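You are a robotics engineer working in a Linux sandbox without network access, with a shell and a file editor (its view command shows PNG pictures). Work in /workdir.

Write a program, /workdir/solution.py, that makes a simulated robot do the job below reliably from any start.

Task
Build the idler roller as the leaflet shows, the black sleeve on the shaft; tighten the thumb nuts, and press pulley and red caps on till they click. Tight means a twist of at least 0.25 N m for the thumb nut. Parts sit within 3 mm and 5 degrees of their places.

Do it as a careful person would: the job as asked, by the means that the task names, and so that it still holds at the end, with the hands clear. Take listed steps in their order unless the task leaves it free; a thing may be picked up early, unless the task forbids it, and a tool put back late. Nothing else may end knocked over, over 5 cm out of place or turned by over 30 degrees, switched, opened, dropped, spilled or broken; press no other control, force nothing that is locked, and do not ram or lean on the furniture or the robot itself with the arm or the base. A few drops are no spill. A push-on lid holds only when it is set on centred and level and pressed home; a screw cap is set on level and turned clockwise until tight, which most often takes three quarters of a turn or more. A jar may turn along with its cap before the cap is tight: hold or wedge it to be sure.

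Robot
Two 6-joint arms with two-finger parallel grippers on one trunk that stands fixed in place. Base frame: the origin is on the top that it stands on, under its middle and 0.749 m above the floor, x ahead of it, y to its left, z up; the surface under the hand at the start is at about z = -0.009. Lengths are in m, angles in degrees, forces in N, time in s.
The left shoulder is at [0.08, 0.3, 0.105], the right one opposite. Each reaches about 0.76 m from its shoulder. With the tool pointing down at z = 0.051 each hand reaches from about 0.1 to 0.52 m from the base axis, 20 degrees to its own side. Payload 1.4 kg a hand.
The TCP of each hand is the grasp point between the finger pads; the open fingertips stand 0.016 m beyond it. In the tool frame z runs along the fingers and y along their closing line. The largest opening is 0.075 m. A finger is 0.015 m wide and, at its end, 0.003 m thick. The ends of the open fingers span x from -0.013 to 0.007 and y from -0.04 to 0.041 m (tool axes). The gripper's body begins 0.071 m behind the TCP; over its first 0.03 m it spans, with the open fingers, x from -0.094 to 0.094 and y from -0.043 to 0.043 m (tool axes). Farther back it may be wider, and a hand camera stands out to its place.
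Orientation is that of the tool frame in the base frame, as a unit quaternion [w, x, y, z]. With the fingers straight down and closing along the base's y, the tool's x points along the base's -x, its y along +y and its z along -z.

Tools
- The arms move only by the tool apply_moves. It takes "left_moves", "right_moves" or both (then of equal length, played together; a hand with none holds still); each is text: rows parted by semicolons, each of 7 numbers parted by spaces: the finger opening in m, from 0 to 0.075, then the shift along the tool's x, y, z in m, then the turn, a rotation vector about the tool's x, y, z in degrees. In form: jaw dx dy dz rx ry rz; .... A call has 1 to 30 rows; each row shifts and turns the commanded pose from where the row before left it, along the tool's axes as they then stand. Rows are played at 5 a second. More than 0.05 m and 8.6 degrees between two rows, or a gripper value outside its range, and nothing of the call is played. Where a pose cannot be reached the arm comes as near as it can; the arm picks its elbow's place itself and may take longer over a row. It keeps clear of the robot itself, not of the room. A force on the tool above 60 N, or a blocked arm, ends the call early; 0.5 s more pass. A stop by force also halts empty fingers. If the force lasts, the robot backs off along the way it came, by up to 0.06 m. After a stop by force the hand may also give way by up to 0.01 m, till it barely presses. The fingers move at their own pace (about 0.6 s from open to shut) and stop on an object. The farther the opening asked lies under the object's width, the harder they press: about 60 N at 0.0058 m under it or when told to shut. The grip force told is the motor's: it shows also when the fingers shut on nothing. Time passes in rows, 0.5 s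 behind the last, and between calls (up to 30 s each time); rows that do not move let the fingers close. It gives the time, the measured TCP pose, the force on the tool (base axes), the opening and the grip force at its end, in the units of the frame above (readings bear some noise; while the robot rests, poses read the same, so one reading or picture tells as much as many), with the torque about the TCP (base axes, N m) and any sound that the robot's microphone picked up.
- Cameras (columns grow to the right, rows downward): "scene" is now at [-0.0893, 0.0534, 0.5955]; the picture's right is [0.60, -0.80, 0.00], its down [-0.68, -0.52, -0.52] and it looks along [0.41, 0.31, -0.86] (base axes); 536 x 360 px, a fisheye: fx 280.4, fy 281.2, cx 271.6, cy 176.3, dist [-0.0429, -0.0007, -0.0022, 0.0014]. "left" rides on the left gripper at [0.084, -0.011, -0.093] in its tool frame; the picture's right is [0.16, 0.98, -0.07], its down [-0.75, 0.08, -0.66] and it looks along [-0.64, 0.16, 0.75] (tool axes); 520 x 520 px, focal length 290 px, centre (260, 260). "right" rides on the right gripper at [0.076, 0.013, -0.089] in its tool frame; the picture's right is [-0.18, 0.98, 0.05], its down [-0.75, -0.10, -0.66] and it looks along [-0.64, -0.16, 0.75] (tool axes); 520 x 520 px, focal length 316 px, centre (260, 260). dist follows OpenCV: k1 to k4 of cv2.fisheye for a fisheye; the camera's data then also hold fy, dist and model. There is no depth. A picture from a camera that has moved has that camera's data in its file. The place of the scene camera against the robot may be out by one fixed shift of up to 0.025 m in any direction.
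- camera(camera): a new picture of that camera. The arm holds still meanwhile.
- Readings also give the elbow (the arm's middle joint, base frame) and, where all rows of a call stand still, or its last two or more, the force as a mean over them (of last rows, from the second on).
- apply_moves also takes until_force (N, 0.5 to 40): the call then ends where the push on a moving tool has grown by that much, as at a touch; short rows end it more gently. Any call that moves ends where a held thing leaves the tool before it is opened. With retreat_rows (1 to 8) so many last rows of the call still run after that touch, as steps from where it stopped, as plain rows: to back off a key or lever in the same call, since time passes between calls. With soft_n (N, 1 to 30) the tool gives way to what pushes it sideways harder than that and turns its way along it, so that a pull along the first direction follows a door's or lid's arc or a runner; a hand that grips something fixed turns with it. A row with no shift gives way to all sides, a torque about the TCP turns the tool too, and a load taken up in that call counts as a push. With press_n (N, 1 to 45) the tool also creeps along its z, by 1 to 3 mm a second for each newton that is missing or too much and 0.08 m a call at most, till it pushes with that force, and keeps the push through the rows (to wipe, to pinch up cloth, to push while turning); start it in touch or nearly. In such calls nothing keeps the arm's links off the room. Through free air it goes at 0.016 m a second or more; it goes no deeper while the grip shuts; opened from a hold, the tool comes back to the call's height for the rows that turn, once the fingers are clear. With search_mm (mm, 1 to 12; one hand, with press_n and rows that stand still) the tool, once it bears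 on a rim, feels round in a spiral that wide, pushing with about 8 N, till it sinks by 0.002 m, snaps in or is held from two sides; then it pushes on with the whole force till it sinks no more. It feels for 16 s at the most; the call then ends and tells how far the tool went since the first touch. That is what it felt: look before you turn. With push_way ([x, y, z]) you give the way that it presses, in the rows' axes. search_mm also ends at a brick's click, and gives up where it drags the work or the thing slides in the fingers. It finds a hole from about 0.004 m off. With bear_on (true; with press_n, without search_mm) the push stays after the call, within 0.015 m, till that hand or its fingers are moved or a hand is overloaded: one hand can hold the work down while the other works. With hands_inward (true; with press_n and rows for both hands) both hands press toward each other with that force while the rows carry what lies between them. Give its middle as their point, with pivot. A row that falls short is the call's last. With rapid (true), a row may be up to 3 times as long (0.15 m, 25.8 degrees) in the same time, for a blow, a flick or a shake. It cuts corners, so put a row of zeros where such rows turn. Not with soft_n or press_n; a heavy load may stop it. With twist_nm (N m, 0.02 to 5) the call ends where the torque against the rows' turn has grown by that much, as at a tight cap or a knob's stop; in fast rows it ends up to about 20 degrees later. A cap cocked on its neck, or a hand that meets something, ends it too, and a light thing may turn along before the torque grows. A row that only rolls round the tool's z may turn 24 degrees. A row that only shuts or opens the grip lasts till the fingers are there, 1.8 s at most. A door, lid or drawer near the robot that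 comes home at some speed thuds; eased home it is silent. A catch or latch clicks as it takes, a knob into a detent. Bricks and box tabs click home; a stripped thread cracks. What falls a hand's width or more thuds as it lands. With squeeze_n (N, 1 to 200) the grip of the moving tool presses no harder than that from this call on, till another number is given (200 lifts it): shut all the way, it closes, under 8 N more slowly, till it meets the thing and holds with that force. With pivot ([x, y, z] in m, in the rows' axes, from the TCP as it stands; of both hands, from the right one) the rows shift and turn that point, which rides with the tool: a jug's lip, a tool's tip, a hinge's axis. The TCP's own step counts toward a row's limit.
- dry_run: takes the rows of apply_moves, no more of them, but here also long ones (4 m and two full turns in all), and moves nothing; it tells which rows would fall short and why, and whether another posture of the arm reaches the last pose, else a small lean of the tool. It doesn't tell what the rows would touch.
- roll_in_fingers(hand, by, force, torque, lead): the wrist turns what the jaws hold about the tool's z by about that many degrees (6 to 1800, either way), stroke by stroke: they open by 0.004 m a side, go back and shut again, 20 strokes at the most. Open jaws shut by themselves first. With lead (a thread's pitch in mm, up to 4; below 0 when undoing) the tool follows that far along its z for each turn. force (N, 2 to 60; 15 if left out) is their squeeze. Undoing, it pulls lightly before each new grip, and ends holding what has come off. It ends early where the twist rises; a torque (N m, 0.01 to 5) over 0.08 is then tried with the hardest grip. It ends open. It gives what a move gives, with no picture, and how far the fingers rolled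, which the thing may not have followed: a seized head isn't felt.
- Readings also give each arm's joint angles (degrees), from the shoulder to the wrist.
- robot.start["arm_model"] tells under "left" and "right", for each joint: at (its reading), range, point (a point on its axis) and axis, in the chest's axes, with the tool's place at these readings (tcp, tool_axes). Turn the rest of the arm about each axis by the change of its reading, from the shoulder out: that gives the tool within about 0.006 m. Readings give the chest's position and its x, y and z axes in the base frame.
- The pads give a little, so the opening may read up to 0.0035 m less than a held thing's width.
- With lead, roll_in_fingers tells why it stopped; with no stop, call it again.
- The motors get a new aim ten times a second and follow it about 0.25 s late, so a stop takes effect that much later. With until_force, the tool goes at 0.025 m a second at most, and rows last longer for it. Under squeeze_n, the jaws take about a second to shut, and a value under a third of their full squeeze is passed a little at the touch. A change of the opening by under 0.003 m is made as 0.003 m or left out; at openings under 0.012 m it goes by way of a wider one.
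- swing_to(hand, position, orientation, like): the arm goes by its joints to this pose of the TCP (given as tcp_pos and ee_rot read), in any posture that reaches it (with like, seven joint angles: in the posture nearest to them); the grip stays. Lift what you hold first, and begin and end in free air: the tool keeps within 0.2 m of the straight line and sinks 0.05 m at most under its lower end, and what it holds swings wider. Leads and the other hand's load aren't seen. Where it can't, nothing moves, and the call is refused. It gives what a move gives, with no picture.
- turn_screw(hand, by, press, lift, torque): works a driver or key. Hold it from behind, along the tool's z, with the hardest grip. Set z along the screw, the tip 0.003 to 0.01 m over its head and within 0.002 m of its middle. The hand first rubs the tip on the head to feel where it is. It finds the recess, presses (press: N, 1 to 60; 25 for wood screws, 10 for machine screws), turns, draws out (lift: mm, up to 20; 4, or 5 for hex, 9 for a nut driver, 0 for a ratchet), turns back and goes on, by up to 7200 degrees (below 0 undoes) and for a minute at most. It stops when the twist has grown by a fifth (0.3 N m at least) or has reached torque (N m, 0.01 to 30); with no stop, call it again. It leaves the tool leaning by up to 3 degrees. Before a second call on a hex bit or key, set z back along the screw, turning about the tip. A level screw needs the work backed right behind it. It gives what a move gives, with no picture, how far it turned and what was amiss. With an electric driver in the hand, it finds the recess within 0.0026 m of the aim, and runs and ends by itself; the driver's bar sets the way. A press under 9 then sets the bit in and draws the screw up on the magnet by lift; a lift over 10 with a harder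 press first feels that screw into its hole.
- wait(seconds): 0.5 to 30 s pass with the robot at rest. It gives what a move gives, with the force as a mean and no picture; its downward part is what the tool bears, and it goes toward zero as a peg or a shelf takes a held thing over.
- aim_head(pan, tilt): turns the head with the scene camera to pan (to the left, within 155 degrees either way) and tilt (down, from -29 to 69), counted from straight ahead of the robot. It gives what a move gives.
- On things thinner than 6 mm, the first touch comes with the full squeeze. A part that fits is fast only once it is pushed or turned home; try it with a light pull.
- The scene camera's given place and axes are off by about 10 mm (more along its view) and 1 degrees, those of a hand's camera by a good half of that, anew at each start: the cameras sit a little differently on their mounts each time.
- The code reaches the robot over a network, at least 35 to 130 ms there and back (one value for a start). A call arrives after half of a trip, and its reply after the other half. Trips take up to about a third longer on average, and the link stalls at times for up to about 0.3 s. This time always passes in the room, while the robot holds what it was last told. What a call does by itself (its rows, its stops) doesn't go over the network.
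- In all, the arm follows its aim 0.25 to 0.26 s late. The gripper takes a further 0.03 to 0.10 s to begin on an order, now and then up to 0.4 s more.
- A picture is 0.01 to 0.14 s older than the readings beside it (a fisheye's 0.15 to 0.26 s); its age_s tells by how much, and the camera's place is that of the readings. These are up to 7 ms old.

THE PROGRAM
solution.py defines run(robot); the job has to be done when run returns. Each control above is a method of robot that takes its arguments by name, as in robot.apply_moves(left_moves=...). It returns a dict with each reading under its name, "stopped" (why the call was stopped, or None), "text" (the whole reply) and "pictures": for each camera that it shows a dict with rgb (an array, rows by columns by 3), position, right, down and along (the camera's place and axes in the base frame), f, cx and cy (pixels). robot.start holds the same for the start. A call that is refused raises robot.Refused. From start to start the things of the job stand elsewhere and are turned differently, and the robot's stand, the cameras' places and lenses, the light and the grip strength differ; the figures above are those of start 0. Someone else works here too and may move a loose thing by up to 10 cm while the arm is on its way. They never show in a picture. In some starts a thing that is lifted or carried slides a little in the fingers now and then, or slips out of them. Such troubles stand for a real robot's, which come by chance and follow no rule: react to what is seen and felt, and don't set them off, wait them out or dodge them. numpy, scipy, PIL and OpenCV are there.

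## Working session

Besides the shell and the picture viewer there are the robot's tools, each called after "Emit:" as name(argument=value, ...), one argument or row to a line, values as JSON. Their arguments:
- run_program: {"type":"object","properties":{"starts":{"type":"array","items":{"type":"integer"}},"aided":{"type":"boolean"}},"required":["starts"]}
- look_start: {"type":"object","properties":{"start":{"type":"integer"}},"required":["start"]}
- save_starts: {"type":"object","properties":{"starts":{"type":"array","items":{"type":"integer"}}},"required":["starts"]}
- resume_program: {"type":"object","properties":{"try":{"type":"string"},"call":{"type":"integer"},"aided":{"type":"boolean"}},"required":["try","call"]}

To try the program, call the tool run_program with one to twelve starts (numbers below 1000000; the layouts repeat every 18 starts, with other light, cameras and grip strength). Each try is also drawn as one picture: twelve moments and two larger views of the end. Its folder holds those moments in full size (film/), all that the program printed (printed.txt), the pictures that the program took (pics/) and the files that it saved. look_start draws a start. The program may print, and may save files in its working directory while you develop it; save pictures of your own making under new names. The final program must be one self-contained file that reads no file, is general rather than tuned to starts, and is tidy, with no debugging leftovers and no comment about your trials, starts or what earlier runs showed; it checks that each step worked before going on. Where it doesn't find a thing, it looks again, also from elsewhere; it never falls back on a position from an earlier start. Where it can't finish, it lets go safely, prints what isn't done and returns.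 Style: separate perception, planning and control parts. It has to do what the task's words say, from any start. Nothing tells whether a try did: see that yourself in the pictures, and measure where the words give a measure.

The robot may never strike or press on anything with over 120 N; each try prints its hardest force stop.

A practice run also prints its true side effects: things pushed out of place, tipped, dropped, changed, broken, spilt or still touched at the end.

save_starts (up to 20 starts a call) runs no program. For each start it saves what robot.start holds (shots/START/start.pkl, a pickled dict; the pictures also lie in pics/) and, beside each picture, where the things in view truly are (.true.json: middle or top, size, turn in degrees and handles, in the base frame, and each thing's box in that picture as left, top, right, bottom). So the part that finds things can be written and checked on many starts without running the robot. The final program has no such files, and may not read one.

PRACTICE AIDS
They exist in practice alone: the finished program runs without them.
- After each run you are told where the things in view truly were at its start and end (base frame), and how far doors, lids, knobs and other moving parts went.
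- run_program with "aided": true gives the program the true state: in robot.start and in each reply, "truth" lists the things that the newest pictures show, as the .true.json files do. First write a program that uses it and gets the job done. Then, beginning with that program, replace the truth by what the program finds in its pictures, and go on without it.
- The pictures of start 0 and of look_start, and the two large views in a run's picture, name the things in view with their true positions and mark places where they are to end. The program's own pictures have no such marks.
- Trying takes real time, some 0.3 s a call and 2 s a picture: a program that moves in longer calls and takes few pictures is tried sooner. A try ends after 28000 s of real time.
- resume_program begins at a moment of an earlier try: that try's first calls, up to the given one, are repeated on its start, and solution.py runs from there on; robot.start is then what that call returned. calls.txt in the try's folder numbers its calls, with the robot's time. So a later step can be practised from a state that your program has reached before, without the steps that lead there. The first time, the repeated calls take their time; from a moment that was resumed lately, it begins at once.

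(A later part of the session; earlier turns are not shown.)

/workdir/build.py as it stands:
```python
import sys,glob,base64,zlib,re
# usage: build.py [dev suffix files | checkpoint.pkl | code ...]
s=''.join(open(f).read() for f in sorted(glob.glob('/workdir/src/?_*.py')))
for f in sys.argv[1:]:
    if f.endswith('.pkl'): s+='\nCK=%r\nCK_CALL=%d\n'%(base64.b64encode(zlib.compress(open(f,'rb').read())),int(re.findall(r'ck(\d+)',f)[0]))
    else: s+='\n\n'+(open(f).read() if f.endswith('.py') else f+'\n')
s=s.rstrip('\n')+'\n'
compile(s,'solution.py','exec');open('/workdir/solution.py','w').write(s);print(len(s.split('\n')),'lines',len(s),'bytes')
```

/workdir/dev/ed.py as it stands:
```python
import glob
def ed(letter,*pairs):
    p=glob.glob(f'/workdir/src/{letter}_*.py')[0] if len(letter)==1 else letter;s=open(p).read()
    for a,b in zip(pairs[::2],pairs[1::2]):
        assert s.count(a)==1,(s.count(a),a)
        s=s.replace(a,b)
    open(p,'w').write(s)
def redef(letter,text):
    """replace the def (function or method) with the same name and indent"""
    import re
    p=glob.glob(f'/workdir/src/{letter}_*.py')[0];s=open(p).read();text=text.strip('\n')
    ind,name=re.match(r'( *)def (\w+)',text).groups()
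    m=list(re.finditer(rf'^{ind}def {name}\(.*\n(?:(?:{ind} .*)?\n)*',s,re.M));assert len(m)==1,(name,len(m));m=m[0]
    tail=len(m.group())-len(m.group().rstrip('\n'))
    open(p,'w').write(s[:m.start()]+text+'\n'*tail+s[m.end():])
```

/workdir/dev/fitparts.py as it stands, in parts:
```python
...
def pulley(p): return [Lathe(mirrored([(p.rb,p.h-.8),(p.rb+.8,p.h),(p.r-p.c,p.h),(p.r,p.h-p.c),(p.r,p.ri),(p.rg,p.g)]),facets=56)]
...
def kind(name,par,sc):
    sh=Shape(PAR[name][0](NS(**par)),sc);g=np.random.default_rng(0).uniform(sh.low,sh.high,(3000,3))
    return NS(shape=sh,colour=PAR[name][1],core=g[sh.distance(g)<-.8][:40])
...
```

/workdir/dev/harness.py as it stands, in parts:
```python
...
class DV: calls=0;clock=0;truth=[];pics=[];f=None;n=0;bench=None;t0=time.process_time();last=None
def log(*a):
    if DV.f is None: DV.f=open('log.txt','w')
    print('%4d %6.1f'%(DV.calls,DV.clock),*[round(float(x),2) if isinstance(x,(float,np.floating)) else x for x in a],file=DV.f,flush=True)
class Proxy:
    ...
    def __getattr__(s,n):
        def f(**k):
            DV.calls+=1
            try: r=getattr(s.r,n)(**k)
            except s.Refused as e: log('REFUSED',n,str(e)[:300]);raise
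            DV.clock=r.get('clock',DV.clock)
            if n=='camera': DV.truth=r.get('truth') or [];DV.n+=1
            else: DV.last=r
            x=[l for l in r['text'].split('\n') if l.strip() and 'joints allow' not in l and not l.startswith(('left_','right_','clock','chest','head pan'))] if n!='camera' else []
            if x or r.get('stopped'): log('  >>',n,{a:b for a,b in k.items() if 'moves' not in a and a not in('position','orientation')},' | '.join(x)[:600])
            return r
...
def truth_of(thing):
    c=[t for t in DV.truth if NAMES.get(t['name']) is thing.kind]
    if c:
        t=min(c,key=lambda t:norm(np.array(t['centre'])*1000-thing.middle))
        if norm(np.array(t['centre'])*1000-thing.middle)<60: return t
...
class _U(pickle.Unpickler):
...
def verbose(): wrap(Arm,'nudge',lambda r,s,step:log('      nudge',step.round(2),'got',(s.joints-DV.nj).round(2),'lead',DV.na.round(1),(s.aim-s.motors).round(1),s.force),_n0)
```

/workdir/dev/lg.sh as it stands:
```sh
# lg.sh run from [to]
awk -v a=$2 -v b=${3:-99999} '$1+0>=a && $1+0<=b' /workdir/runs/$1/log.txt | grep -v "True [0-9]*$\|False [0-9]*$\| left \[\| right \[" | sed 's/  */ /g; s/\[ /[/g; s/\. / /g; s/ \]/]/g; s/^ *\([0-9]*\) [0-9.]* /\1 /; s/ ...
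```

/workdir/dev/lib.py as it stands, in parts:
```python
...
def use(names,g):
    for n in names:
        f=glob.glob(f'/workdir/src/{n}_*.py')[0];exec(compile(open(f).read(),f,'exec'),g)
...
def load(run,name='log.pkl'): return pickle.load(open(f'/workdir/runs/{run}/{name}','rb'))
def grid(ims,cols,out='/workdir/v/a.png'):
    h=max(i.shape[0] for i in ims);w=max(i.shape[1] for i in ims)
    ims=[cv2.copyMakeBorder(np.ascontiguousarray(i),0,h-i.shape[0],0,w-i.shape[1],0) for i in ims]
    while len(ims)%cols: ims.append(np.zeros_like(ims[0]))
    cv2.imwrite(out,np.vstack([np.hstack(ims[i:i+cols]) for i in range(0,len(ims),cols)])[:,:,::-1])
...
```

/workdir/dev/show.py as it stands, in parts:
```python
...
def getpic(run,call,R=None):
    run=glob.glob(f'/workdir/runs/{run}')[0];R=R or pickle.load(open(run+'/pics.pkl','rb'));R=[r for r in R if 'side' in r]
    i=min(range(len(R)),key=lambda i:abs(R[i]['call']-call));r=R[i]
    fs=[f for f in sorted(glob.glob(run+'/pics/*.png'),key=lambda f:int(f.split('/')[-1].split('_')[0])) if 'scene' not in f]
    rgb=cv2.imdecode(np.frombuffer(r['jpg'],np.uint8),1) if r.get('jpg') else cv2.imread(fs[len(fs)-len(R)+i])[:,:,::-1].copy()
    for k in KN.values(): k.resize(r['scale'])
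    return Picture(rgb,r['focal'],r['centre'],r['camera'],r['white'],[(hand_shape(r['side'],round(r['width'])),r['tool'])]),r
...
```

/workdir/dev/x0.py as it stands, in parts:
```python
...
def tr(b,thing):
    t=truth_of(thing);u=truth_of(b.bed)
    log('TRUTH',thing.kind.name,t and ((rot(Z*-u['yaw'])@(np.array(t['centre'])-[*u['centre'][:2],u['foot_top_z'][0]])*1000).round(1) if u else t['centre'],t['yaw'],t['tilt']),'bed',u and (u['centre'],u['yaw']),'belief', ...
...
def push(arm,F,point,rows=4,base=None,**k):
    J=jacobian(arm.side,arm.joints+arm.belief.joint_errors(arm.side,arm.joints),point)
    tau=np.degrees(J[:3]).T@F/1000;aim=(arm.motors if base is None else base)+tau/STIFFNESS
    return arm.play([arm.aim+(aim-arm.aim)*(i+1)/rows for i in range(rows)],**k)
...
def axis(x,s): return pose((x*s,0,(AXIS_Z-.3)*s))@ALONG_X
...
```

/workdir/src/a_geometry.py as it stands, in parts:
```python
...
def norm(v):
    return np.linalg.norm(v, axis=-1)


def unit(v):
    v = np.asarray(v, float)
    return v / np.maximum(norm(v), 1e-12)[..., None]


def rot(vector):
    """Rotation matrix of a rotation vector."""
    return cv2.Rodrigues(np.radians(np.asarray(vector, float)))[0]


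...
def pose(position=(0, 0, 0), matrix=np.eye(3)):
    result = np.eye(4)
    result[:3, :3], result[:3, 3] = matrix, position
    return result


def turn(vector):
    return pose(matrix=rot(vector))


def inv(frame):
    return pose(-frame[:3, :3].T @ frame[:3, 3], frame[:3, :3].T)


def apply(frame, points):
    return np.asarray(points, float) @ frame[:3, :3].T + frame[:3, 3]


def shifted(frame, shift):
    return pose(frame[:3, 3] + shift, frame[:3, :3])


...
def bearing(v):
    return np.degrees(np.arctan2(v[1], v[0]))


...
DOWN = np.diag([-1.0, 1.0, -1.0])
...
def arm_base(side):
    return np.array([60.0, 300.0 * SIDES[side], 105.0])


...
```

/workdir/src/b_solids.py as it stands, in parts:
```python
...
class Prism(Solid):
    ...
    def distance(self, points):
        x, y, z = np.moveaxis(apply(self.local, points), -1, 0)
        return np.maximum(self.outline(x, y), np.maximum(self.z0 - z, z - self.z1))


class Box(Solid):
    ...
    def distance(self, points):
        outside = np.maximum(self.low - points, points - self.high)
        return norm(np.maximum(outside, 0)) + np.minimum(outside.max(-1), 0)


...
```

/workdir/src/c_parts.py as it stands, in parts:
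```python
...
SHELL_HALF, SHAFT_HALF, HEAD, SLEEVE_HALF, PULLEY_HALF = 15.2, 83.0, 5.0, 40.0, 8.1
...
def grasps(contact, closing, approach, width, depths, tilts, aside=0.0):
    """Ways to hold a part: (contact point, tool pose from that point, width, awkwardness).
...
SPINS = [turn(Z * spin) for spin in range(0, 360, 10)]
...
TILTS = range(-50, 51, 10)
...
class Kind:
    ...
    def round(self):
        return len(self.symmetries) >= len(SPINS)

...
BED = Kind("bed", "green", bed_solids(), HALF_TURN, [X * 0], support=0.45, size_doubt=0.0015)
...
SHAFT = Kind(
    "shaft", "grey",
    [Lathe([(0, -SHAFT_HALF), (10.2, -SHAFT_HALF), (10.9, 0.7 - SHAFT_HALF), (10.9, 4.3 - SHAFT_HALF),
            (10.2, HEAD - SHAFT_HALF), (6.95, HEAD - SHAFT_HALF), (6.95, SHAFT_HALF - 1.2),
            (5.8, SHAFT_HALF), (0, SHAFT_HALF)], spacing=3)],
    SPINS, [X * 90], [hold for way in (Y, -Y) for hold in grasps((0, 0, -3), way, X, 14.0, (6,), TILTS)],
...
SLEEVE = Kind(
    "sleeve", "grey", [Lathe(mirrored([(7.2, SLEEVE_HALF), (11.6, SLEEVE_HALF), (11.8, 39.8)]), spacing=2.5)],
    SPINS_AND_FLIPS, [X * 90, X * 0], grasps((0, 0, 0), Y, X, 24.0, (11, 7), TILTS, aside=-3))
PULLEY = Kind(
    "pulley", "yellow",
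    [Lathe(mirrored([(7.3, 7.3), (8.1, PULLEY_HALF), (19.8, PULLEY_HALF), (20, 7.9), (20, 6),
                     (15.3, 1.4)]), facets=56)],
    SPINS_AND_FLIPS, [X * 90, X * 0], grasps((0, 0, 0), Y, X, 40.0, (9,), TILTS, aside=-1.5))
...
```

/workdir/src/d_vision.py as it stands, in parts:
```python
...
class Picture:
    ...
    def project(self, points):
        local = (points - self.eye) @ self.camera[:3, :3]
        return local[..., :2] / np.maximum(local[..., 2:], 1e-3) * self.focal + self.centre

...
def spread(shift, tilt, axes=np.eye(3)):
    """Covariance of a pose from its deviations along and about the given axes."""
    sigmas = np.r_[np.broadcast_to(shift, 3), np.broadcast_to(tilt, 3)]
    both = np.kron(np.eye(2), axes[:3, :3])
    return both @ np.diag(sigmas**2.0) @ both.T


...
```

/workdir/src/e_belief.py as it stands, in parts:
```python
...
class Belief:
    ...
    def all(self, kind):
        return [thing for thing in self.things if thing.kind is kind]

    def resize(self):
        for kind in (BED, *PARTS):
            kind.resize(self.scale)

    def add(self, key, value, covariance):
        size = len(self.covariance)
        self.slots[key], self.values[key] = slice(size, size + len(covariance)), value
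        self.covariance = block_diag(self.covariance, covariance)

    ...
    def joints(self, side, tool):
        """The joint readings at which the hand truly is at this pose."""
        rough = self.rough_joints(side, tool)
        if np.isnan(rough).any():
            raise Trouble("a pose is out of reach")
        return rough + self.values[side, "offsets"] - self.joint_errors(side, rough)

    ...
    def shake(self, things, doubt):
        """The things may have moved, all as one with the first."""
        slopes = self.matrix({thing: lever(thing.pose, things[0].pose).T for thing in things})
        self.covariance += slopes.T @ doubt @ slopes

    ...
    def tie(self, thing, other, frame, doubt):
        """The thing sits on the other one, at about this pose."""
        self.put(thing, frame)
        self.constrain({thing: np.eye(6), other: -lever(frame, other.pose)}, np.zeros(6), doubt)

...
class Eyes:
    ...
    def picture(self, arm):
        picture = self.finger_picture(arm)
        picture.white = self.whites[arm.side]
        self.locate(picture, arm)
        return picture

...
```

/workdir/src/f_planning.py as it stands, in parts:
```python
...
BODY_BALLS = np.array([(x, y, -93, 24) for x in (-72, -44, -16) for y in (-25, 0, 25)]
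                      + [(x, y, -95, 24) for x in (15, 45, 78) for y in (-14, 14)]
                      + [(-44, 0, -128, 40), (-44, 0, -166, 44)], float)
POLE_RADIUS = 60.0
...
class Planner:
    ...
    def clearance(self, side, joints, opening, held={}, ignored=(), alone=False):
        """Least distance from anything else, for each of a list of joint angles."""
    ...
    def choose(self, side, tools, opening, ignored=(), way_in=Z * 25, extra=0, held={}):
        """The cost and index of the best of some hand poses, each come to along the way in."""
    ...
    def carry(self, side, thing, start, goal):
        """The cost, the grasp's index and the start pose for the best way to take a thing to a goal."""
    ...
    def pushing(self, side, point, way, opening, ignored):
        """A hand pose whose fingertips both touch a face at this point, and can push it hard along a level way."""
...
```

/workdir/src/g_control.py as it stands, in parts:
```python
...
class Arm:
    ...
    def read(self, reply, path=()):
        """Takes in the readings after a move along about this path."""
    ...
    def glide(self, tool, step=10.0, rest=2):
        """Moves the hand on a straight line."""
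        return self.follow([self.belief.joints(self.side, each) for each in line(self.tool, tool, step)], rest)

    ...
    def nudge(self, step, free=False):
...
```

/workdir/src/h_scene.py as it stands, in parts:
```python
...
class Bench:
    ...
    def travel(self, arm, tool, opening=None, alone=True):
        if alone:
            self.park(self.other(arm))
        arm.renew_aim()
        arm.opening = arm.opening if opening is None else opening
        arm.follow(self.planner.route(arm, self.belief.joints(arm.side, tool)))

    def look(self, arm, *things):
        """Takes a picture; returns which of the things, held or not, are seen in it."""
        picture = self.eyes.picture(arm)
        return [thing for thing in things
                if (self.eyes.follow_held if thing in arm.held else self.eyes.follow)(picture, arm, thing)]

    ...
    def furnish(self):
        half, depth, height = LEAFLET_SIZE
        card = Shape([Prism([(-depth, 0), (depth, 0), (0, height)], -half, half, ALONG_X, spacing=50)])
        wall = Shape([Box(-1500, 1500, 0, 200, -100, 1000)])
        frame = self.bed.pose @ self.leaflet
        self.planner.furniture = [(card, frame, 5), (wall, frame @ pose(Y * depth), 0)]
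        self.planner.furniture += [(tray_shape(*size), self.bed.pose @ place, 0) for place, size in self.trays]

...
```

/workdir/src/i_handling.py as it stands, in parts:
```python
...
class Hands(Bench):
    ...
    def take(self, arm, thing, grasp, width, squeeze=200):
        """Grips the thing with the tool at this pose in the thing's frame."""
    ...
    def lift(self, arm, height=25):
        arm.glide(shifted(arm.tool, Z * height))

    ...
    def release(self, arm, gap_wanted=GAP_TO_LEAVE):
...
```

View /workdir/v/a.png

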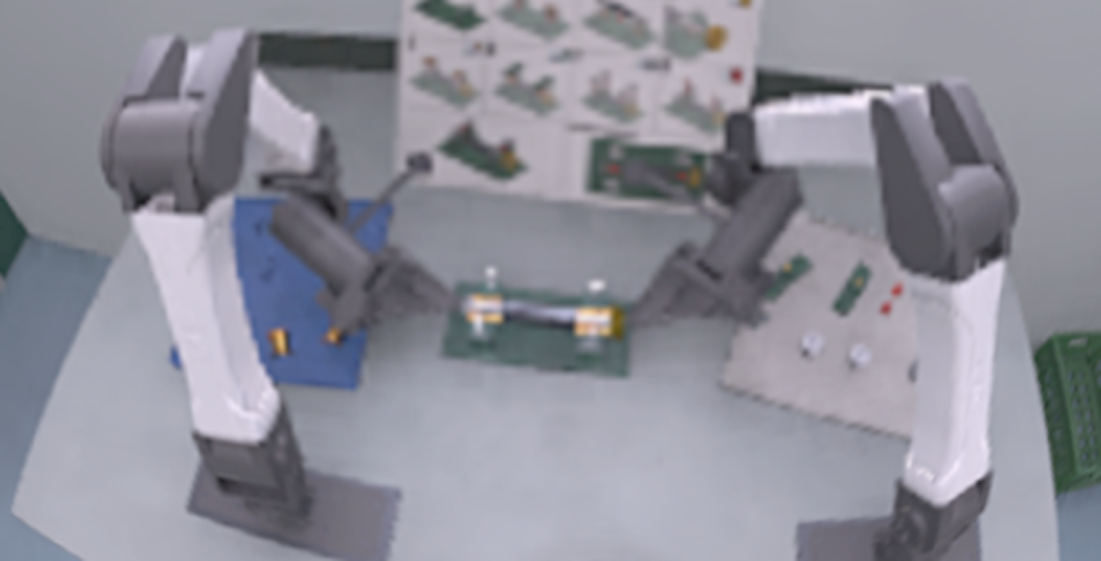

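```bash
cd /workdir && cat > /tmp/c.py <<'E'
exec(open('/workdir/dev/lib.py').read());use('abcdefghi',globals());exec(open('dev/harness.py').read())
DV.robot=None;b=_U(open('runs/033_start8/ck0392.pkl','rb')).load();b.belief.resize();b.furnish();print(len(b.planner.furniture),[s for p,s in b.trays])
box=np.array([(x,y,z) for x in np.linspace(-94,0,20) for y in np.linspace(-43,43,18) for z in np.linspace(-101,-71,7)])
for a in b.arms.values():
    print(a.side,a.joints.round(),b.planner.clearance(a.side,[a.joints],a.width,ignored=[t for t in b.belief.things if t.kind in (SHAFT,PULLEY,BED) or t.built],alone=True))
    P=apply(a.tool,box);print(' lowest',P[:,2].min()-b.belief.table,box[P[:,2].argmin()],P[P[:,2].argmin()])
    for n,(sh,fr) in [(t.kind.name,t.solid) for t in b.belief.things]+[('tray',f[:2]) for f in b.planner.furniture[2:]]:
        d=sh.distance(apply(inv(fr),P))
        if d.min()<15: print('  ',n,fr[:3,3],d.min(),box[d.argmin()])
E
python /tmp/c.py
```

```text
4 [(np.float64(255.3134869618201), np.float64(265.92683793811955)), (np.float64(253.67854296296412), np.float64(234.41749002830966))]
left [  7.  29.  31. -17. -51.  98.] [2.89]
 lowest 2.3094662336367247 [-94. -43. -71.] [294.06 289.18  -0.67]
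   shell [271.41 301.43   1.65] 1.3398008506529497 [-94.   -27.82 -76.  ]
   tray [321.66 392.02  -2.86] -1.776895409260978 [-94. -43. -71.]
right [  26.   40.    2.  -11.   48. -112.] [14.61]
 lowest 20.925919873577847 [-94.  43. -71.] [ 347.96 -141.44   17.95]
   thumb nut [ 328.41 -151.95    1.93] 6.851530174984318 [-94.    32.88 -71.  ]
   tray [ 338.34 -273.56   -3.09] 7.096781144602039 [-94.  43. -71.]
```

```bash
cd /workdir && python - <<'E'
exec(open('/workdir/dev/ed.py').read())
ed('dev/harness.py'," if n!='camera' else []"," if n!='camera' or 'heard' in r['text'] else []")
ed('f','''                      + [(x, y, -95, 24) for x in (15, 45, 78) for y in (-14, 14)]
''','''                      + [(-86, y, z, 17) for y in (-35, -12, 12, 35) for z in (-79, -95)]
                      + [(x, y, -79, 17) for x in (-58, -30, -2) for y in (-35, 35)]
                      + [(x, y, -95, 24) for x in (15, 45, 78) for y in (-14, 14)]
''')
E
cat > dev/x8.py <<'E'
def main(b):
    B=b.belief;s=B.scale;shaft,sleeve,pulley=(B.all(k)[0] for k in (SHAFT,SLEEVE,PULLEY));L,R=b.arms['left'],b.arms['right']
    way=b.bed.pose[:3,0];B.shake([b.bed],spread((1,1,.01),(.01,.01,.5)))
    log(b.robot.camera(camera='right')['text'])
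    for t,x in ((shaft,5.5),(sleeve,0),(pulley,85)): B.tie(t,b.bed,b.bed.pose@axis(x,s),spread((.1,.1,.1),.05,b.bed.pose@axis(0,s)))
    def show(): b.eyes.picture(R);tr(b,pulley);log(truth_of(pulley),truth_of(shaft))
    arm,t,z,op=R,pulley,PULLEY_HALF,20
    w=-way;T=inv(t.pose)@b.planner.pushing(arm.side,apply(t.pose,Z*z*s)-4*w+Z*2,w,op,[])
    b.travel(arm,shifted(t.pose@T,-w*15+Z*5),op,alone=False);b.look(arm,b.bed,t)
    arm.glide(t.pose@T);b.look(arm,b.bed,t);show();T=t.pose@T
    for d in (3,5,7,9,11):
        arm.nudge(B.joints('right',shifted(T,w*d))-arm.joints);log(d,arm.force);show()
E
python build.py dev/harness.py dev/x0.py dev/x8.py runs/032_start8/ck0367.pkl
```

```text
1954 lines 299328 bytes
```

Emit:
resume_program(
  try="032_start8",
  call=367,
  aided=true,
)

```text
start 8: the program ran to its end; ended at 526 s after 17 calls; force stops 0; side effects: idler shaft is still touched; idler pulley is still touched; picture: runs/034_start8/film.png
truly, at the start (base frame, m): bearing bed middle [0.3, 0.084, 0.025], turned -90.0 degrees; bearing shell middle [0.231, 0.367, 0.007], turned -153.0 degrees; bearing shell middle [0.259, 0.305, 0.007], turned -6.0 degrees; idler shaft middle [0.393, 0.401, 0.015], turned 5.0 degrees; roller sleeve middle [0.322, 0.443, 0.019], turned -175.0 degrees; bearing cap middle [0.39, -0.19, 0.012], turned 44.0 degrees; bearing cap middle [0.377, -0.274, 0.012], turned -126.0 degrees; belt pulley middle [0.329, 0.336, 0.019], turned 5.0 degrees; nipple cap middle [0.352, -0.316, 0.006], turned -104.0 degrees; thumb nut middle [0.328, -0.148, 0.01], turned 164.0 degrees; thumb nut middle [0.296, -0.209, 0.01], turned 166.0 degrees; nipple cap middle [0.378, -0.336, 0.006], turned 92.0 degrees; thumb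 nut middle [0.281, -0.265, 0.01], turned -167.0 degrees; thumb nut middle [0.264, -0.339, 0.01], turned -18.0 degrees; idler cap tray middle [0.338, -0.268, 0.003], turned -106.0 degrees; idler shaft tray middle [0.311, 0.393, 0.008], turned -85.0 degrees
truly, at the end (base frame, m): bearing bed middle [0.299, 0.083, 0.025], turned -90.0 degrees; bearing shell middle [0.299, 0.029, 0.023], turned 90.0 degrees; bearing shell middle [0.3, 0.138, 0.023], turned 90.0 degrees; bearing shell middle [0.232, 0.367, 0.007], turned -153.0 degrees; idler shaft middle [0.299, 0.078, 0.03], turned 180.0 degrees; roller sleeve middle [0.299, 0.083, 0.03], turned 180.0 degrees; bearing cap middle [0.39, -0.19, 0.012], turned 44.0 degrees; bearing cap middle [0.377, -0.274, 0.012], turned -126.0 degrees; belt pulley middle [0.299, 0.006, 0.03], turned -178.0 degrees; thumb nut middle [0.328, -0.148, 0.01], turned 164.0 degrees; thumb nut middle [0.296, -0.209, 0.01], turned 166.0 degrees; thumb nut middle [0.281, -0.265, 0.01], turned -167.0 degrees; thumb nut middle [0.264, -0.339, 0.01], turned -18.0 degrees; idler shaft tray middle [0.311, 0.393, 0.008], turned -85.0 degrees; idler cap tray middle [0.338, -0.268, 0.003], turned -106.0 degrees; idler roller leaflet middle [0.58, 0.078, 0.129], turned -92.0 degrees
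```

```bash
cd /workdir && grep -v TRUTH runs/034_start8/log.txt | cut -c1-420 | head -40 | sed "s/'name': //g; s/'centre': //g; s/'foot_top_z': //g"; python dev/show.py 034_start8 3 420 371:-:70 375:-:70 385:-:70
```

```text
 368    0.0 taken
 371  516.5     p2 bed ok s0.73 v0.38 [-0.3 -0.4 -1.1 -0.3  0.1  0.4] m2
 371  516.5     p2 pulley ok s0.88 v1.00 [-0.3  2.  -1.3 -0.1  0.  -0.5] m58
 373  518.2     p3 bed ok s0.74 v0.41 [ 0.4 -1.1  0.1 -0.   0.1 -0.1] m5
 373  518.2     p3 pulley ok s0.87 v0.82 [-0.5  1.6 -0.9  0.3 -0.   0.6] m48
 374  518.2 {'belt pulley', [0.299, 0.003, 0.03], 'size': [0.039, 0.039, 0.016], 'yaw': 179.0, 'tilt': 89, [0.003, 0.057]} {'idler shaft', [0.299, 0.078, 0.03], 'size': [0.021, 0.021, 0.162], 'yaw': 180.0, 'tilt': 90, [0.016, 0.044]}
 375  519.9 3 [1.2 0.3 1.3]
 376  519.9 {'belt pulley', [0.299, 0.004, 0.03], 'size': [0.039, 0.039, 0.016], 'yaw': 180.0, 'tilt': 90, [0.003, 0.056]} {'idler shaft', [0.299, 0.078, 0.03], 'size': [0.021, 0.021, 0.162], 'yaw': 180.0, 'tilt': 90, [0.016, 0.044]}
 377  521.2 5 [-3.1 -3.3 -0.5]
 378  521.2 {'belt pulley', [0.299, 0.006, 0.03], 'size': [0.039, 0.039, 0.016], 'yaw': 180.0, 'tilt': 90, [0.003, 0.056]} {'idler shaft', [0.299, 0.078, 0.03], 'size': [0.021, 0.021, 0.162], 'yaw': 180.0, 'tilt': 90, [0.016, 0.044]}
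 379  522.6 7 [-0.1 -1.8  0.7]
 380  522.6 {'belt pulley', [0.299, 0.006, 0.03], 'size': [0.039, 0.039, 0.016], 'yaw': 180.0, 'tilt': 90, [0.003, 0.056]} {'idler shaft', [0.299, 0.078, 0.03], 'size': [0.021, 0.021, 0.162], 'yaw': 180.0, 'tilt': 90, [0.016, 0.044]}
 381  524.0 9 [ 1.  -3.6  1.6]
 382  524.0 {'belt pulley', [0.299, 0.006, 0.03], 'size': [0.039, 0.039, 0.016], 'yaw': -180.0, 'tilt': 90, [0.003, 0.056]} {'idler shaft', [0.299, 0.078, 0.03], 'size': [0.021, 0.021, 0.162], 'yaw': 180.0, 'tilt': 90, [0.016, 0.044]}
 383  525.4 11 [-4.3 -8.3  0.4]
 384  525.4 {'belt pulley', [0.299, 0.006, 0.03], 'size': [0.039, 0.039, 0.016], 'yaw': -178.0, 'tilt': 91, [0.003, 0.057]} {'idler shaft', [0.299, 0.078, 0.03], 'size': [0.021, 0.021, 0.162], 'yaw': 180.0, 'tilt': 90, [0.016, 0.044]}
 384  525.4 scale 95.7 table -2.93
 384  525.4 left [-1.93  0.1   1.44 -3.26  0.62  2.41] [ 2.8   2.04  0.21  0.21 -1.5  -0.01] [-3.3   0.78  1.37  0.2  -0.27 -0.02]
 384  525.4 right [-0.9   1.21 -0.72  0.93  0.04 -3.6 ] [-1.9  -2.37 -2.53 -0.02 -1.26  0.  ] [-2.5  -0.21 -0.99 -0.16  0.67  0.09]
 384  525.4    bed [304.7  80.3  26.7] [ 0. -0.  1.] -0.0 True 60
 384  525.4    bearing cap [ 388.3 -195.4   14.1] [-0. -0.  1.] -0.0 False 3
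 384  525.4    bearing cap [ 373.9 -278.7   14.3] [-0.  0.  1.] -0.0 False 3
 384  525.4    thumb nut [ 279.3 -267.7   11.7] [ 0. -0.  1.] 0.0 False 3
 384  525.4    thumb nut [ 328.2 -152.6   11.6] [0. 0. 1.] -0.0 False 3
 384  525.4    thumb nut [ 260.8 -340.4   11.4] [-0. -0.  1.] 0.0 False 3
 384  525.4    thumb nut [ 296.  -212.6   12.7] [-0. -0.  1.] 0.0 False 3
 384  525.4    red cap [ 374.  -340.4    8.2] [-0.  0.  1.] -0.0 False 3
 384  525.4    red cap [ 348.7 -319.5    8.4] [-0.  0.  1.] -0.0 False 3
 384  525.4    shell [304.1  25.6  22.6] [0.03 1.   0.  ] -1.0 True 7
 384  525.4    shell [306.9 133.9  22.2] [ 0.03  1.   -0.01] -1.0 True 7
 384  525.4    shell [272.  300.8   8.8] [ 0.99 -0.13  0.  ] 1.0 False 3
 384  525.4    shell [246.5 362.4   8.3] [0.9  0.43 0.  ] 1.0 False 3
 384  525.4    shaft [304.6  75.   30.6] [-0.02 -1.   -0.  ] 1.0 False 19
 384  525.4    sleeve [304.7  80.3  30.6] [-0.02 -1.   -0.  ] 1.0 True 12
 384  525.4    pulley [303.1  -0.6  30.5] [-0.02 -1.   -0.  ] 1.0 False 13
 384  525.4 END cpu 0.79
```

View /workdir/v/a.png

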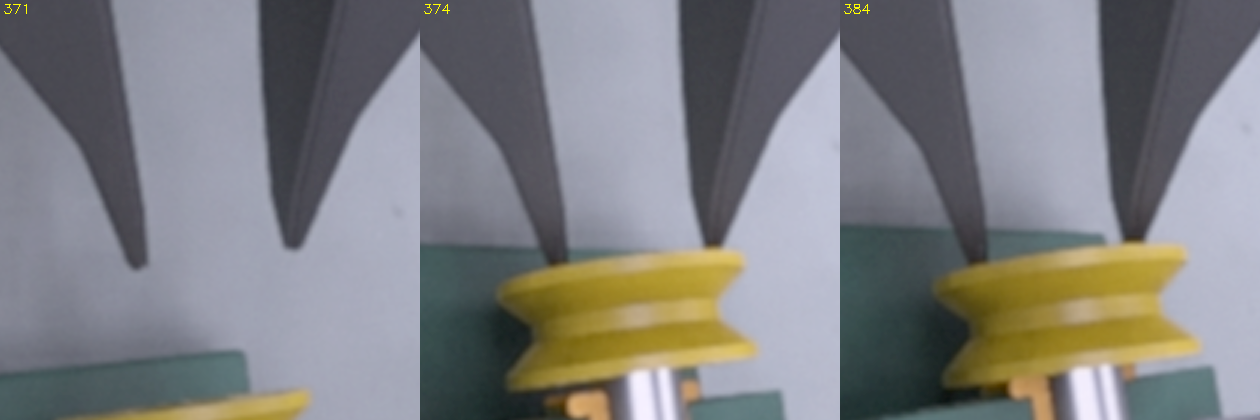

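```bash
cd /workdir && cat > /tmp/pf.py <<'E'
import sys;sys.argv=['x']
__name__='m';exec(open('/workdir/dev/show.py').read())
import os
out=[]
for run in sorted(glob.glob('/workdir/runs/0*')):
    if not os.path.exists(run+'/pics.pkl') or run.split('/')[-1]>'031': continue
    try: R=pickle.load(open(run+'/pics.pkl','rb'))
    except Exception: continue
    c=[]
    for r in R:
        for f in r['fits']:
            if f['kind']=='pulley' and f['ok'] and 'side' in r:
                d=norm(f['pose'][:3,3]);cs=abs(f['pose'][:3,2]@unit(f['pose'][:3,3]));c.append((d/cs,r['call'],d,cs,f));break
    c.sort(key=lambda x:x[0]);seen=set()
    for q,call,d,cs,f in c:
        P,r=getpic(run.split('/')[-1],call,R);W=P.camera@f['pose'];n=W[:3,2]*np.sign(W[:3,2]@(P.eye-W[:3,3]));key=(r['side'],n[1]>0)
        if key in seen or q>600: continue
        seen.add(key);u=P.project(W[:3,3]);h=24*P.focal/d;k=120/h
        im=cv2.warpAffine(P.rgb,np.array([[-k,0,120+u[0]*k],[0,-k,120+u[1]*k]]),(240,240),flags=cv2.INTER_CUBIC);im=(255*(im/255.)**.8).astype(np.uint8)
        cv2.putText(im,'%s %d %s n%+.0f'%(run.split('/')[-1].replace('start',''),call,r['side'][0],bearing(n)),(3,13),0,.45,(255,255,255));out.append((q,im))
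out.sort(key=lambda x:x[0]);print(len(out));grid([i for q,i in out[:10]],5)
E
python /tmp/pf.py
```

```text
4
```

View /workdir/v/a.png

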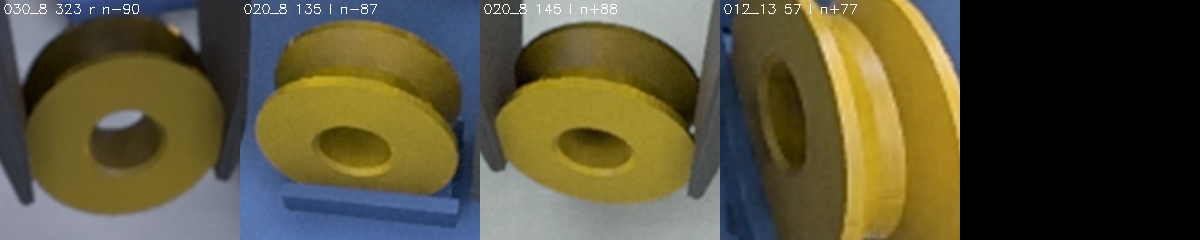

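```bash
cd /workdir && cat > dev/x8.py <<'E'
def main(b):
    B=b.belief;shaft,sleeve,pulley=(B.all(k)[0] for k in (SHAFT,SLEEVE,PULLEY));L,R=b.arms['left'],b.arms['right']
    B.values['scale'][0]=s=.975;B.resize();way=b.bed.pose[:3,0];B.shake([b.bed],spread((3,3,2),(.01,.01,.5)))
    for a in (L,R): b.lift(a,50)
    for t,x in ((shaft,5.5),(sleeve,0),(pulley,79.5)): B.tie(t,b.bed,b.bed.pose@axis(x,s),spread((.1,.1,.1),.05,b.bed.pose@axis(0,s)))
    def show(): b.eyes.picture(R);tr(b,pulley);tr(b,shaft)
    g=PULLEY.grasps[5];fr=pulley.pose@np.array(SPINS);c,k=b.planner.choose('right',fr@g,50,[pulley],Z*25)
    if k is None: fr=pulley.pose@turn(X*180)@np.array(SPINS);c,k=b.planner.choose('right',fr@g,50,[pulley,b.bed],Z*25);log('flip')
    pulley.pose=fr[k];b.take(R,pulley,g,39,15);show()
    for F in (2,4,6): push(R,way*F,pulley.middle);log(F,R.force);show()
    push(R,way*0,pulley.middle);b.release(R,12);b.lift(R,50)
    fr=b.bed.pose@b.leaflet;p=apply(fr,(130,-30,185))
    for pitch in (75,):
        T=pose(p,rot(Z*bearing(p-arm_base('right')))@rot(Y*-115)@DOWN)@pose(-(b.eyes.mounts['right'][:3,3]+rot(Y*-40)@Z*190))
        b.travel(R,T,75);b.eyes.picture(R)
E
python build.py dev/harness.py dev/x0.py dev/x8.py runs/033_start8/ck0413.pkl
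```

```text
1957 lines 299294 bytes
```

Emit:
resume_program(
  try="033_start8",
  call=413,
  aided=true,
)

```text
start 8: the program ran to its end; ended at 598 s after 16 calls; force stops 0; side effects: idler bed is still touched; picture: runs/035_start8/film.png
truly, at the start (base frame, m): bearing bed middle [0.3, 0.084, 0.025], turned -90.0 degrees; bearing shell middle [0.231, 0.367, 0.007], turned -153.0 degrees; bearing shell middle [0.259, 0.305, 0.007], turned -6.0 degrees; idler shaft middle [0.393, 0.401, 0.015], turned 5.0 degrees; roller sleeve middle [0.322, 0.443, 0.019], turned -175.0 degrees; bearing cap middle [0.39, -0.19, 0.012], turned 44.0 degrees; bearing cap middle [0.377, -0.274, 0.012], turned -126.0 degrees; belt pulley middle [0.329, 0.336, 0.019], turned 5.0 degrees; nipple cap middle [0.352, -0.316, 0.006], turned -104.0 degrees; thumb nut middle [0.328, -0.148, 0.01], turned 164.0 degrees; thumb nut middle [0.296, -0.209, 0.01], turned 166.0 degrees; nipple cap middle [0.378, -0.336, 0.006], turned 92.0 degrees; thumb nut middle [0.281, -0.265, 0.01], turned -167.0 degrees; thumb nut middle [0.264, -0.339, 0.01], turned -18.0 degrees; idler cap tray middle [0.338, -0.268, 0.003], turned -106.0 degrees; idler shaft tray middle [0.311, 0.393, 0.008], turned -85.0 degrees
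truly, at the end (base frame, m): bearing bed middle [0.299, 0.083, 0.025], turned -90.0 degrees; bearing shell middle [0.299, 0.029, 0.023], turned 90.0 degrees; bearing shell middle [0.3, 0.138, 0.023], turned 90.0 degrees; bearing shell middle [0.231, 0.358, 0.007], turned -152.0 degrees; bearing shell middle [0.259, 0.305, 0.007], turned -4.0 degrees; idler shaft middle [0.299, 0.078, 0.03], turned 180.0 degrees; roller sleeve middle [0.299, 0.083, 0.03], turned 180.0 degrees; bearing cap middle [0.39, -0.19, 0.012], turned 44.0 degrees; bearing cap middle [0.377, -0.274, 0.012], turned -126.0 degrees; belt pulley middle [0.299, 0.006, 0.03], turned 180.0 degrees; thumb nut middle [0.327, -0.149, 0.01], turned 164.0 degrees; thumb nut middle [0.296, -0.209, 0.01], turned 166.0 degrees; thumb nut middle [0.281, -0.265, 0.01], turned -167.0 degrees; idler shaft tray middle [0.31, 0.386, 0.008], turned -84.0 degrees; idler cap tray middle [0.338, -0.268, 0.003], turned -106.0 degrees; idler roller leaflet middle [0.58, 0.078, 0.129], turned -92.0 degrees
uble(f"the fingers do not get round the {thing.kind.name}")
<run_path>.Trouble: the fingers do not get round the pulley
```

```bash
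cd /workdir && sh dev/lg.sh 035_start8 413 | sed 's/ belief.*//; s/array//'; ls runs/035_start8/pics | tail -2
```

```text
415 flip
418 pulley s0.89 v0.89 [-0.5 0.4 -1.6 0 0 -0.4] m1
420 pulley s0.86 v0.93 [0.3 0.4 -0.4 -0.1 -0 0.1] m1
422 settle True 2 [0.3 -0.2 -2.1 0.2 -0.3 -0.3]
424 pulley s0.81 v0.90 [-0.6 0.4 -2.4 -0.2 0.1 0.1] m7
429 settle False 5 [-2.6 0.3 10.5 -0.7 -0.9 0.3]
429 Traceback (most recent call last):
429 scale 97.5 table -2.92
429 END cpu 0.85
479_right.json
479_right.png
```

```bash
cd /workdir && python - <<'E'
exec(open('/workdir/dev/ed.py').read())
s=open('dev/x8.py').read().split('\n')
s[6:8]=["    PULLEY.holds=grasps((0,0,0),Y,X,40.,(3,),TILTS,aside=-1.5);PULLEY.resize(s);c,i,fr=b.planner.carry('right',pulley,pulley.pose,pulley.pose);g=PULLEY.grasps[i];fr=[fr];k=0;log(c,i)"]
open('dev/x8.py','w').write('\n'.join(s))
E
python build.py dev/harness.py dev/x0.py dev/x8.py runs/033_start8/ck0413.pkl
```

```text
1956 lines 299240 bytes
```

Emit:
resume_program(
  try="033_start8",
  call=413,
  aided=true,
)

```text
start 8: the program ran to its end; ended at 598 s after 15 calls; force stops 0; side effects: the hand isn't clear of idler bed; picture: runs/036_start8/film.png
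truly, at the start (base frame, m): bearing bed middle [0.3, 0.084, 0.025], turned -90.0 degrees; bearing shell middle [0.231, 0.367, 0.007], turned -153.0 degrees; bearing shell middle [0.259, 0.305, 0.007], turned -6.0 degrees; idler shaft middle [0.393, 0.401, 0.015], turned 5.0 degrees; roller sleeve middle [0.322, 0.443, 0.019], turned -175.0 degrees; bearing cap middle [0.39, -0.19, 0.012], turned 44.0 degrees; bearing cap middle [0.377, -0.274, 0.012], turned -126.0 degrees; belt pulley middle [0.329, 0.336, 0.019], turned 5.0 degrees; nipple cap middle [0.352, -0.316, 0.006], turned -104.0 degrees; thumb nut middle [0.328, -0.148, 0.01], turned 164.0 degrees; thumb nut middle [0.296, -0.209, 0.01], turned 166.0 degrees; nipple cap middle [0.378, -0.336, 0.006], turned 92.0 degrees; thumb nut middle [0.281, -0.265, 0.01], turned -167.0 degrees; thumb nut middle [0.264, -0.339, 0.01], turned -18.0 degrees; idler cap tray middle [0.338, -0.268, 0.003], turned -106.0 degrees; idler shaft tray middle [0.311, 0.393, 0.008], turned -85.0 degrees
truly, at the end (base frame, m): bearing bed middle [0.299, 0.083, 0.025], turned -90.0 degrees; bearing shell middle [0.299, 0.029, 0.023], turned 90.0 degrees; bearing shell middle [0.3, 0.138, 0.023], turned 90.0 degrees; bearing shell middle [0.231, 0.358, 0.007], turned -152.0 degrees; bearing shell middle [0.258, 0.305, 0.007], turned -4.0 degrees; idler shaft middle [0.299, 0.078, 0.03], turned 180.0 degrees; roller sleeve middle [0.299, 0.083, 0.03], turned 180.0 degrees; bearing cap middle [0.39, -0.19, 0.012], turned 44.0 degrees; bearing cap middle [0.377, -0.274, 0.012], turned -126.0 degrees; belt pulley middle [0.299, 0.006, 0.03], turned 180.0 degrees; thumb nut middle [0.296, -0.209, 0.01], turned 166.0 degrees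; thumb nut middle [0.281, -0.265, 0.01], turned -167.0 degrees; thumb nut middle [0.264, -0.339, 0.01], turned -18.0 degrees; idler shaft tray middle [0.31, 0.386, 0.008], turned -84.0 degrees; idler cap tray middle [0.338, -0.268, 0.003], turned -106.0 degrees; idler roller leaflet middle [0.58, 0.078, 0.129], turned -92.0 degrees
uble(f"the fingers do not get round the {thing.kind.name}")
<run_path>.Trouble: the fingers do not get round the pulley
```

```bash
cd /workdir && sh dev/lg.sh 036_start8 413 | sed 's/ belief.*//; s/array//'; ls runs/036_start8/pics | tail -2
```

```text
415 0.92 3
419 pulley s0.92 v0.88 [-1.1 0.6 -1.3 -0.1 0 -0.6] m1
421 pulley s0.88 v0.84 [0.4 0 -0.7 0.1 -0 0.3] m3
421 settle True 0 [1.9 -0.2 1.8 -0.3 0.1 -0.1]
423 pulley s0.89 v0.81 [-0 0.7 -1 0.2 0 0.2] m2
428 settle False 5 [-3.8 3.4 2.7 -1.2 -0.9 0]
428 Traceback (most recent call last):
428 scale 97.5 table -3.01
428 END cpu 0.88
479_right.json
479_right.png
```

```bash
cd /workdir && python - <<'E'
exec(open('/workdir/dev/ed.py').read())
ed('dev/x8.py',"    pulley.pose=fr[k];b.take","    log(R.friction,R.bias,L.friction,L.bias);verbose();R.bias=R.bias*0;R.friction=np.array([0.38, 0.25, 0.95, 0.75, 0.8, 0.8]);pulley.pose=fr[k];b.take")
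E
python build.py dev/harness.py dev/x0.py dev/x8.py runs/033_start8/ck0413.pkl
```

```text
1956 lines 299363 bytes
```

Emit:
resume_program(
  try="033_start8",
  call=413,
  aided=true,
)

```text
start 8: the program ran to its end; ended at 605 s after 21 calls; force stops 0; side effects: none; picture: runs/037_start8/film.png
truly, at the start (base frame, m): bearing bed middle [0.3, 0.084, 0.025], turned -90.0 degrees; bearing shell middle [0.231, 0.367, 0.007], turned -153.0 degrees; bearing shell middle [0.259, 0.305, 0.007], turned -6.0 degrees; idler shaft middle [0.393, 0.401, 0.015], turned 5.0 degrees; roller sleeve middle [0.322, 0.443, 0.019], turned -175.0 degrees; bearing cap middle [0.39, -0.19, 0.012], turned 44.0 degrees; bearing cap middle [0.377, -0.274, 0.012], turned -126.0 degrees; belt pulley middle [0.329, 0.336, 0.019], turned 5.0 degrees; nipple cap middle [0.352, -0.316, 0.006], turned -104.0 degrees; thumb nut middle [0.328, -0.148, 0.01], turned 164.0 degrees; thumb nut middle [0.296, -0.209, 0.01], turned 166.0 degrees; nipple cap middle [0.378, -0.336, 0.006], turned 92.0 degrees; thumb nut middle [0.281, -0.265, 0.01], turned -167.0 degrees; thumb nut middle [0.264, -0.339, 0.01], turned -18.0 degrees; idler cap tray middle [0.338, -0.268, 0.003], turned -106.0 degrees; idler shaft tray middle [0.311, 0.393, 0.008], turned -85.0 degrees
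truly, at the end (base frame, m): bearing bed middle [0.299, 0.083, 0.025], turned -90.0 degrees; bearing shell middle [0.299, 0.029, 0.023], turned 90.0 degrees; bearing shell middle [0.3, 0.138, 0.023], turned 90.0 degrees; bearing shell middle [0.231, 0.358, 0.007], turned -152.0 degrees; bearing shell middle [0.258, 0.305, 0.007], turned -4.0 degrees; idler shaft middle [0.299, 0.078, 0.03], turned 180.0 degrees; roller sleeve middle [0.299, 0.083, 0.03], turned 180.0 degrees; bearing cap middle [0.39, -0.19, 0.012], turned 44.0 degrees; bearing cap middle [0.377, -0.274, 0.012], turned -126.0 degrees; belt pulley middle [0.3, -0.054, 0.004], turned 118.0 degrees; thumb nut middle [0.327, -0.149, 0.01], turned 164.0 degrees; thumb nut middle [0.296, -0.209, 0.01], turned 166.0 degrees; thumb nut middle [0.281, -0.265, 0.01], turned -167.0 degrees; thumb nut middle [0.264, -0.339, 0.01], turned -18.0 degrees; idler shaft tray middle [0.31, 0.386, 0.008], turned -84.0 degrees; idler cap tray middle [0.338, -0.268, 0.003], turned -106.0 degrees
(f"the {arm.side} arm has no room where it should go")
<run_path>.Trouble: the right arm has no room where it should go
```

```bash
cd /workdir && sh dev/lg.sh 037_start8 413 | sed 's/ belief.*//; s/array//'; ls runs/037_start8/pics | tail -2
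```

```text
415 0.92 3
415 [0.41 0.58 1.29 0.69 1.74 0.72] [-0 -0.38 -0.92 0.27 -0.86 0.19] [0.7 0.26 1.02 0.85 1.09 0.82] [-0.34 0 0 -0.36 -0.3 -0.3]
419 pulley s0.90 v0.89 [-1.1 0.8 -1.4 -0.2 0.1 -0.5] m1
421 pulley s0.87 v0.84 [0.3 0.1 -0.6 0.2 0 0.3] m2
421 settle True 0 [-0.1 -1.1 0.7 -0.1 -0.2 -0.6]
423 pulley s0.87 v0.81 [0.1 0.4 -0.9 0.2 0 -0] m2
423 settle True 0 [-0.8 -0.2 -0 -0.2 -0.1 0.2]
425 TRUTH pulley (([77., -0., 34.]), 180.0, 90) bed ([0.299, 0.083, 0.025], -90.0)
425 TRUTH shaft (([5., -0., 34.]), 180.0, 90) bed ([0.299, 0.083, 0.025], -90.0)
426 2 [0.4 0.5 0.1]
427 TRUTH pulley (([79., -0., 34.]), -180.0, 90) bed ([0.299, 0.083, 0.025], -90.0)
427 TRUTH shaft (([5., -0., 34.]), 180.0, 90) bed ([0.299, 0.083, 0.025], -90.0)
428 4 [0 3.5 2.6]
429 TRUTH pulley (([80., -0., 34.]), 180.0, 90) bed ([0.299, 0.083, 0.025], -90.0)
429 TRUTH shaft (([5., -0., 34.]), 180.0, 90) bed ([0.299, 0.083, 0.025], -90.0)
430 6 [0.4 4.1 3.7]
431 TRUTH pulley (([86., -0., 34.]), 176.0, 88) bed ([0.299, 0.083, 0.025], -90.0)
431 TRUTH shaft (([5., -0., 34.]), 180.0, 90) bed ([0.299, 0.083, 0.025], -90.0)
434 Traceback (most recent call last):
434 scale 97.5 table -3.02
434 END cpu 1.01
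488_right.json
488_right.png
```

```bash
cd /workdir && grep -n "CHECKPOINT above" runs/019_start13/log.txt; awk '/CHECKPOINT above/{f=1} f' runs/019_start13/log.txt | grep "rel\|TRUTH\|>>" | sed 's/  */ /g; s/ w .*//; s/bed (.*belief//' | cut -c1-200; ls runs/002_start0/pics runs/003_start5/pics | head -60 | tr '\n' ' '
```

```text
23: 250  463.4 == CHECKPOINT above cpu 1.17
 251 464.7 rel [ 0.5 -0.6 -2. 0.2 -1.1 -3.6] F [0. 0.7 1.4] [-0.07 0. 0.04]
 252 465.8 rel [ 0.7 -1. -5. -0.1 -1.5 -3.6] F [-0.9 -1.3 2.7] [-0.01 0. 0. ]
 253 467.0 rel [ 0.4 -1.5 -5.4 -0.5 -1.3 -3.7] F [-1.8 -2.3 3.5] [-0.01 -0.06 0.01]
 254 467.0 TRUTH red cap (array([54.6, 0.5, 59. ]), -34.0, 1)  [54.42 -0.85 58.12]
 255 468.9 rel [ 0.2 -0.9 -4.3 -0.9 -1.3 -3.7] F [-1.3 -2.1 3.2] [-0.05 -0.06 0.01]
 256 470.6 rel [ 0.2 -1. -4.3 -0.9 -1.3 -3.7] F [-1.3 -1.5 4.6] [ 0.04 -0.03 0. ]
 257 472.4 rel [ 0.1 -0.9 -4.8 -0.9 -1.3 -3.7] F [-0.8 -1.2 8.8] [ 0.03 -0.06 0. ]
 258 474.1 rel [ 0.3 -1. -5.2 -0.9 -1.4 -3.7] F [-0.4 -0.7 13.5] [ 0.01 -0.06 -0.05]
 259 475.9 rel [ 0.2 -0.9 -6. -1. -1.5 -3.7] F [-1.7 -1.8 17.2] [ 0.01 -0.12 -0.02]
 260 477.6 rel [ 0.3 -1. -6.8 -1.1 -1.6 -3.7] F [ 0.5 0.2 22.7] [ 0.03 -0.08 0.04]
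 261 479.4 >> apply_moves {} heard: snap
 261 479.4 rel [ 1.3 -1.6 -9.4 -1.4 -2.1 -3.8] F [ 1.5 -0.9 26.3] [ 0.04 -0.1 -0.01]
 262 481.2 rel [ 2. -1.9 -13.7 -1.7 -2.7 -3.8] F [ 0.6 0.6 31. ] [ 0.01 -0.11 0.02]
 263 482.9 rel [ 2.4 -2.1 -14.6 -1.9 -2.9 -3.8] F [ 0.4 -0.5 36.8] [ 0.08 -0.21 0. ]
 264 482.9 TRUTH red cap (array([54.6, 0.5, 58. ]), -34.0, 1)  [56.46 -1.94 47.78]
 265 484.8 rel [-0.2 -0.7 -5.8 -1.2 -1.8 -3.7] F [-0.4 -1.2 5.2] [-0.01 -0.06 0. ]
 266 484.8 TRUTH red cap (array([54.6, 0.5, 58. ]), -34.0, 1)  [54.04 -0.31 56.75]
 269 488.7 TRUTH red cap (array([54.6, 0.5, 58. ]), -34.0, 0)  [54.17 -0.22 57.57]
runs/002_start0/pics: 000_left.json 000_left.png 000_right.json 000_right.png 000_scene.json 000_scene.png  runs/003_start5/pics: 000_left.json 000_left.png 000_right.json 000_right.png 000_scene.json 000_scene.png 002_left.json 002_left.png 004_left.json 004_left.png 006_left.json 006_left.png 009_left.json 009_left.png 011_left.json 011_left.png 013_left.json 013_left.png 015_left.json 015_left.png 018_left.json 018_left.png 020_left.json 020_left.png 022_left.json 022_left.png 024_left.json 024_left.png 027_left.json 027_left.png 032_left.json 032_left.png 035_left.json 035_left.png 037_left.json 037_left.png 039_left.json 039_left.png 042_left.json 042_left.png 044_left.json 044_left.png 047_left.json 047_left.png 050_left.json 050_left.png 052_left.json 052_left.png 055_left.json 055_left.png 057_left.json 
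```

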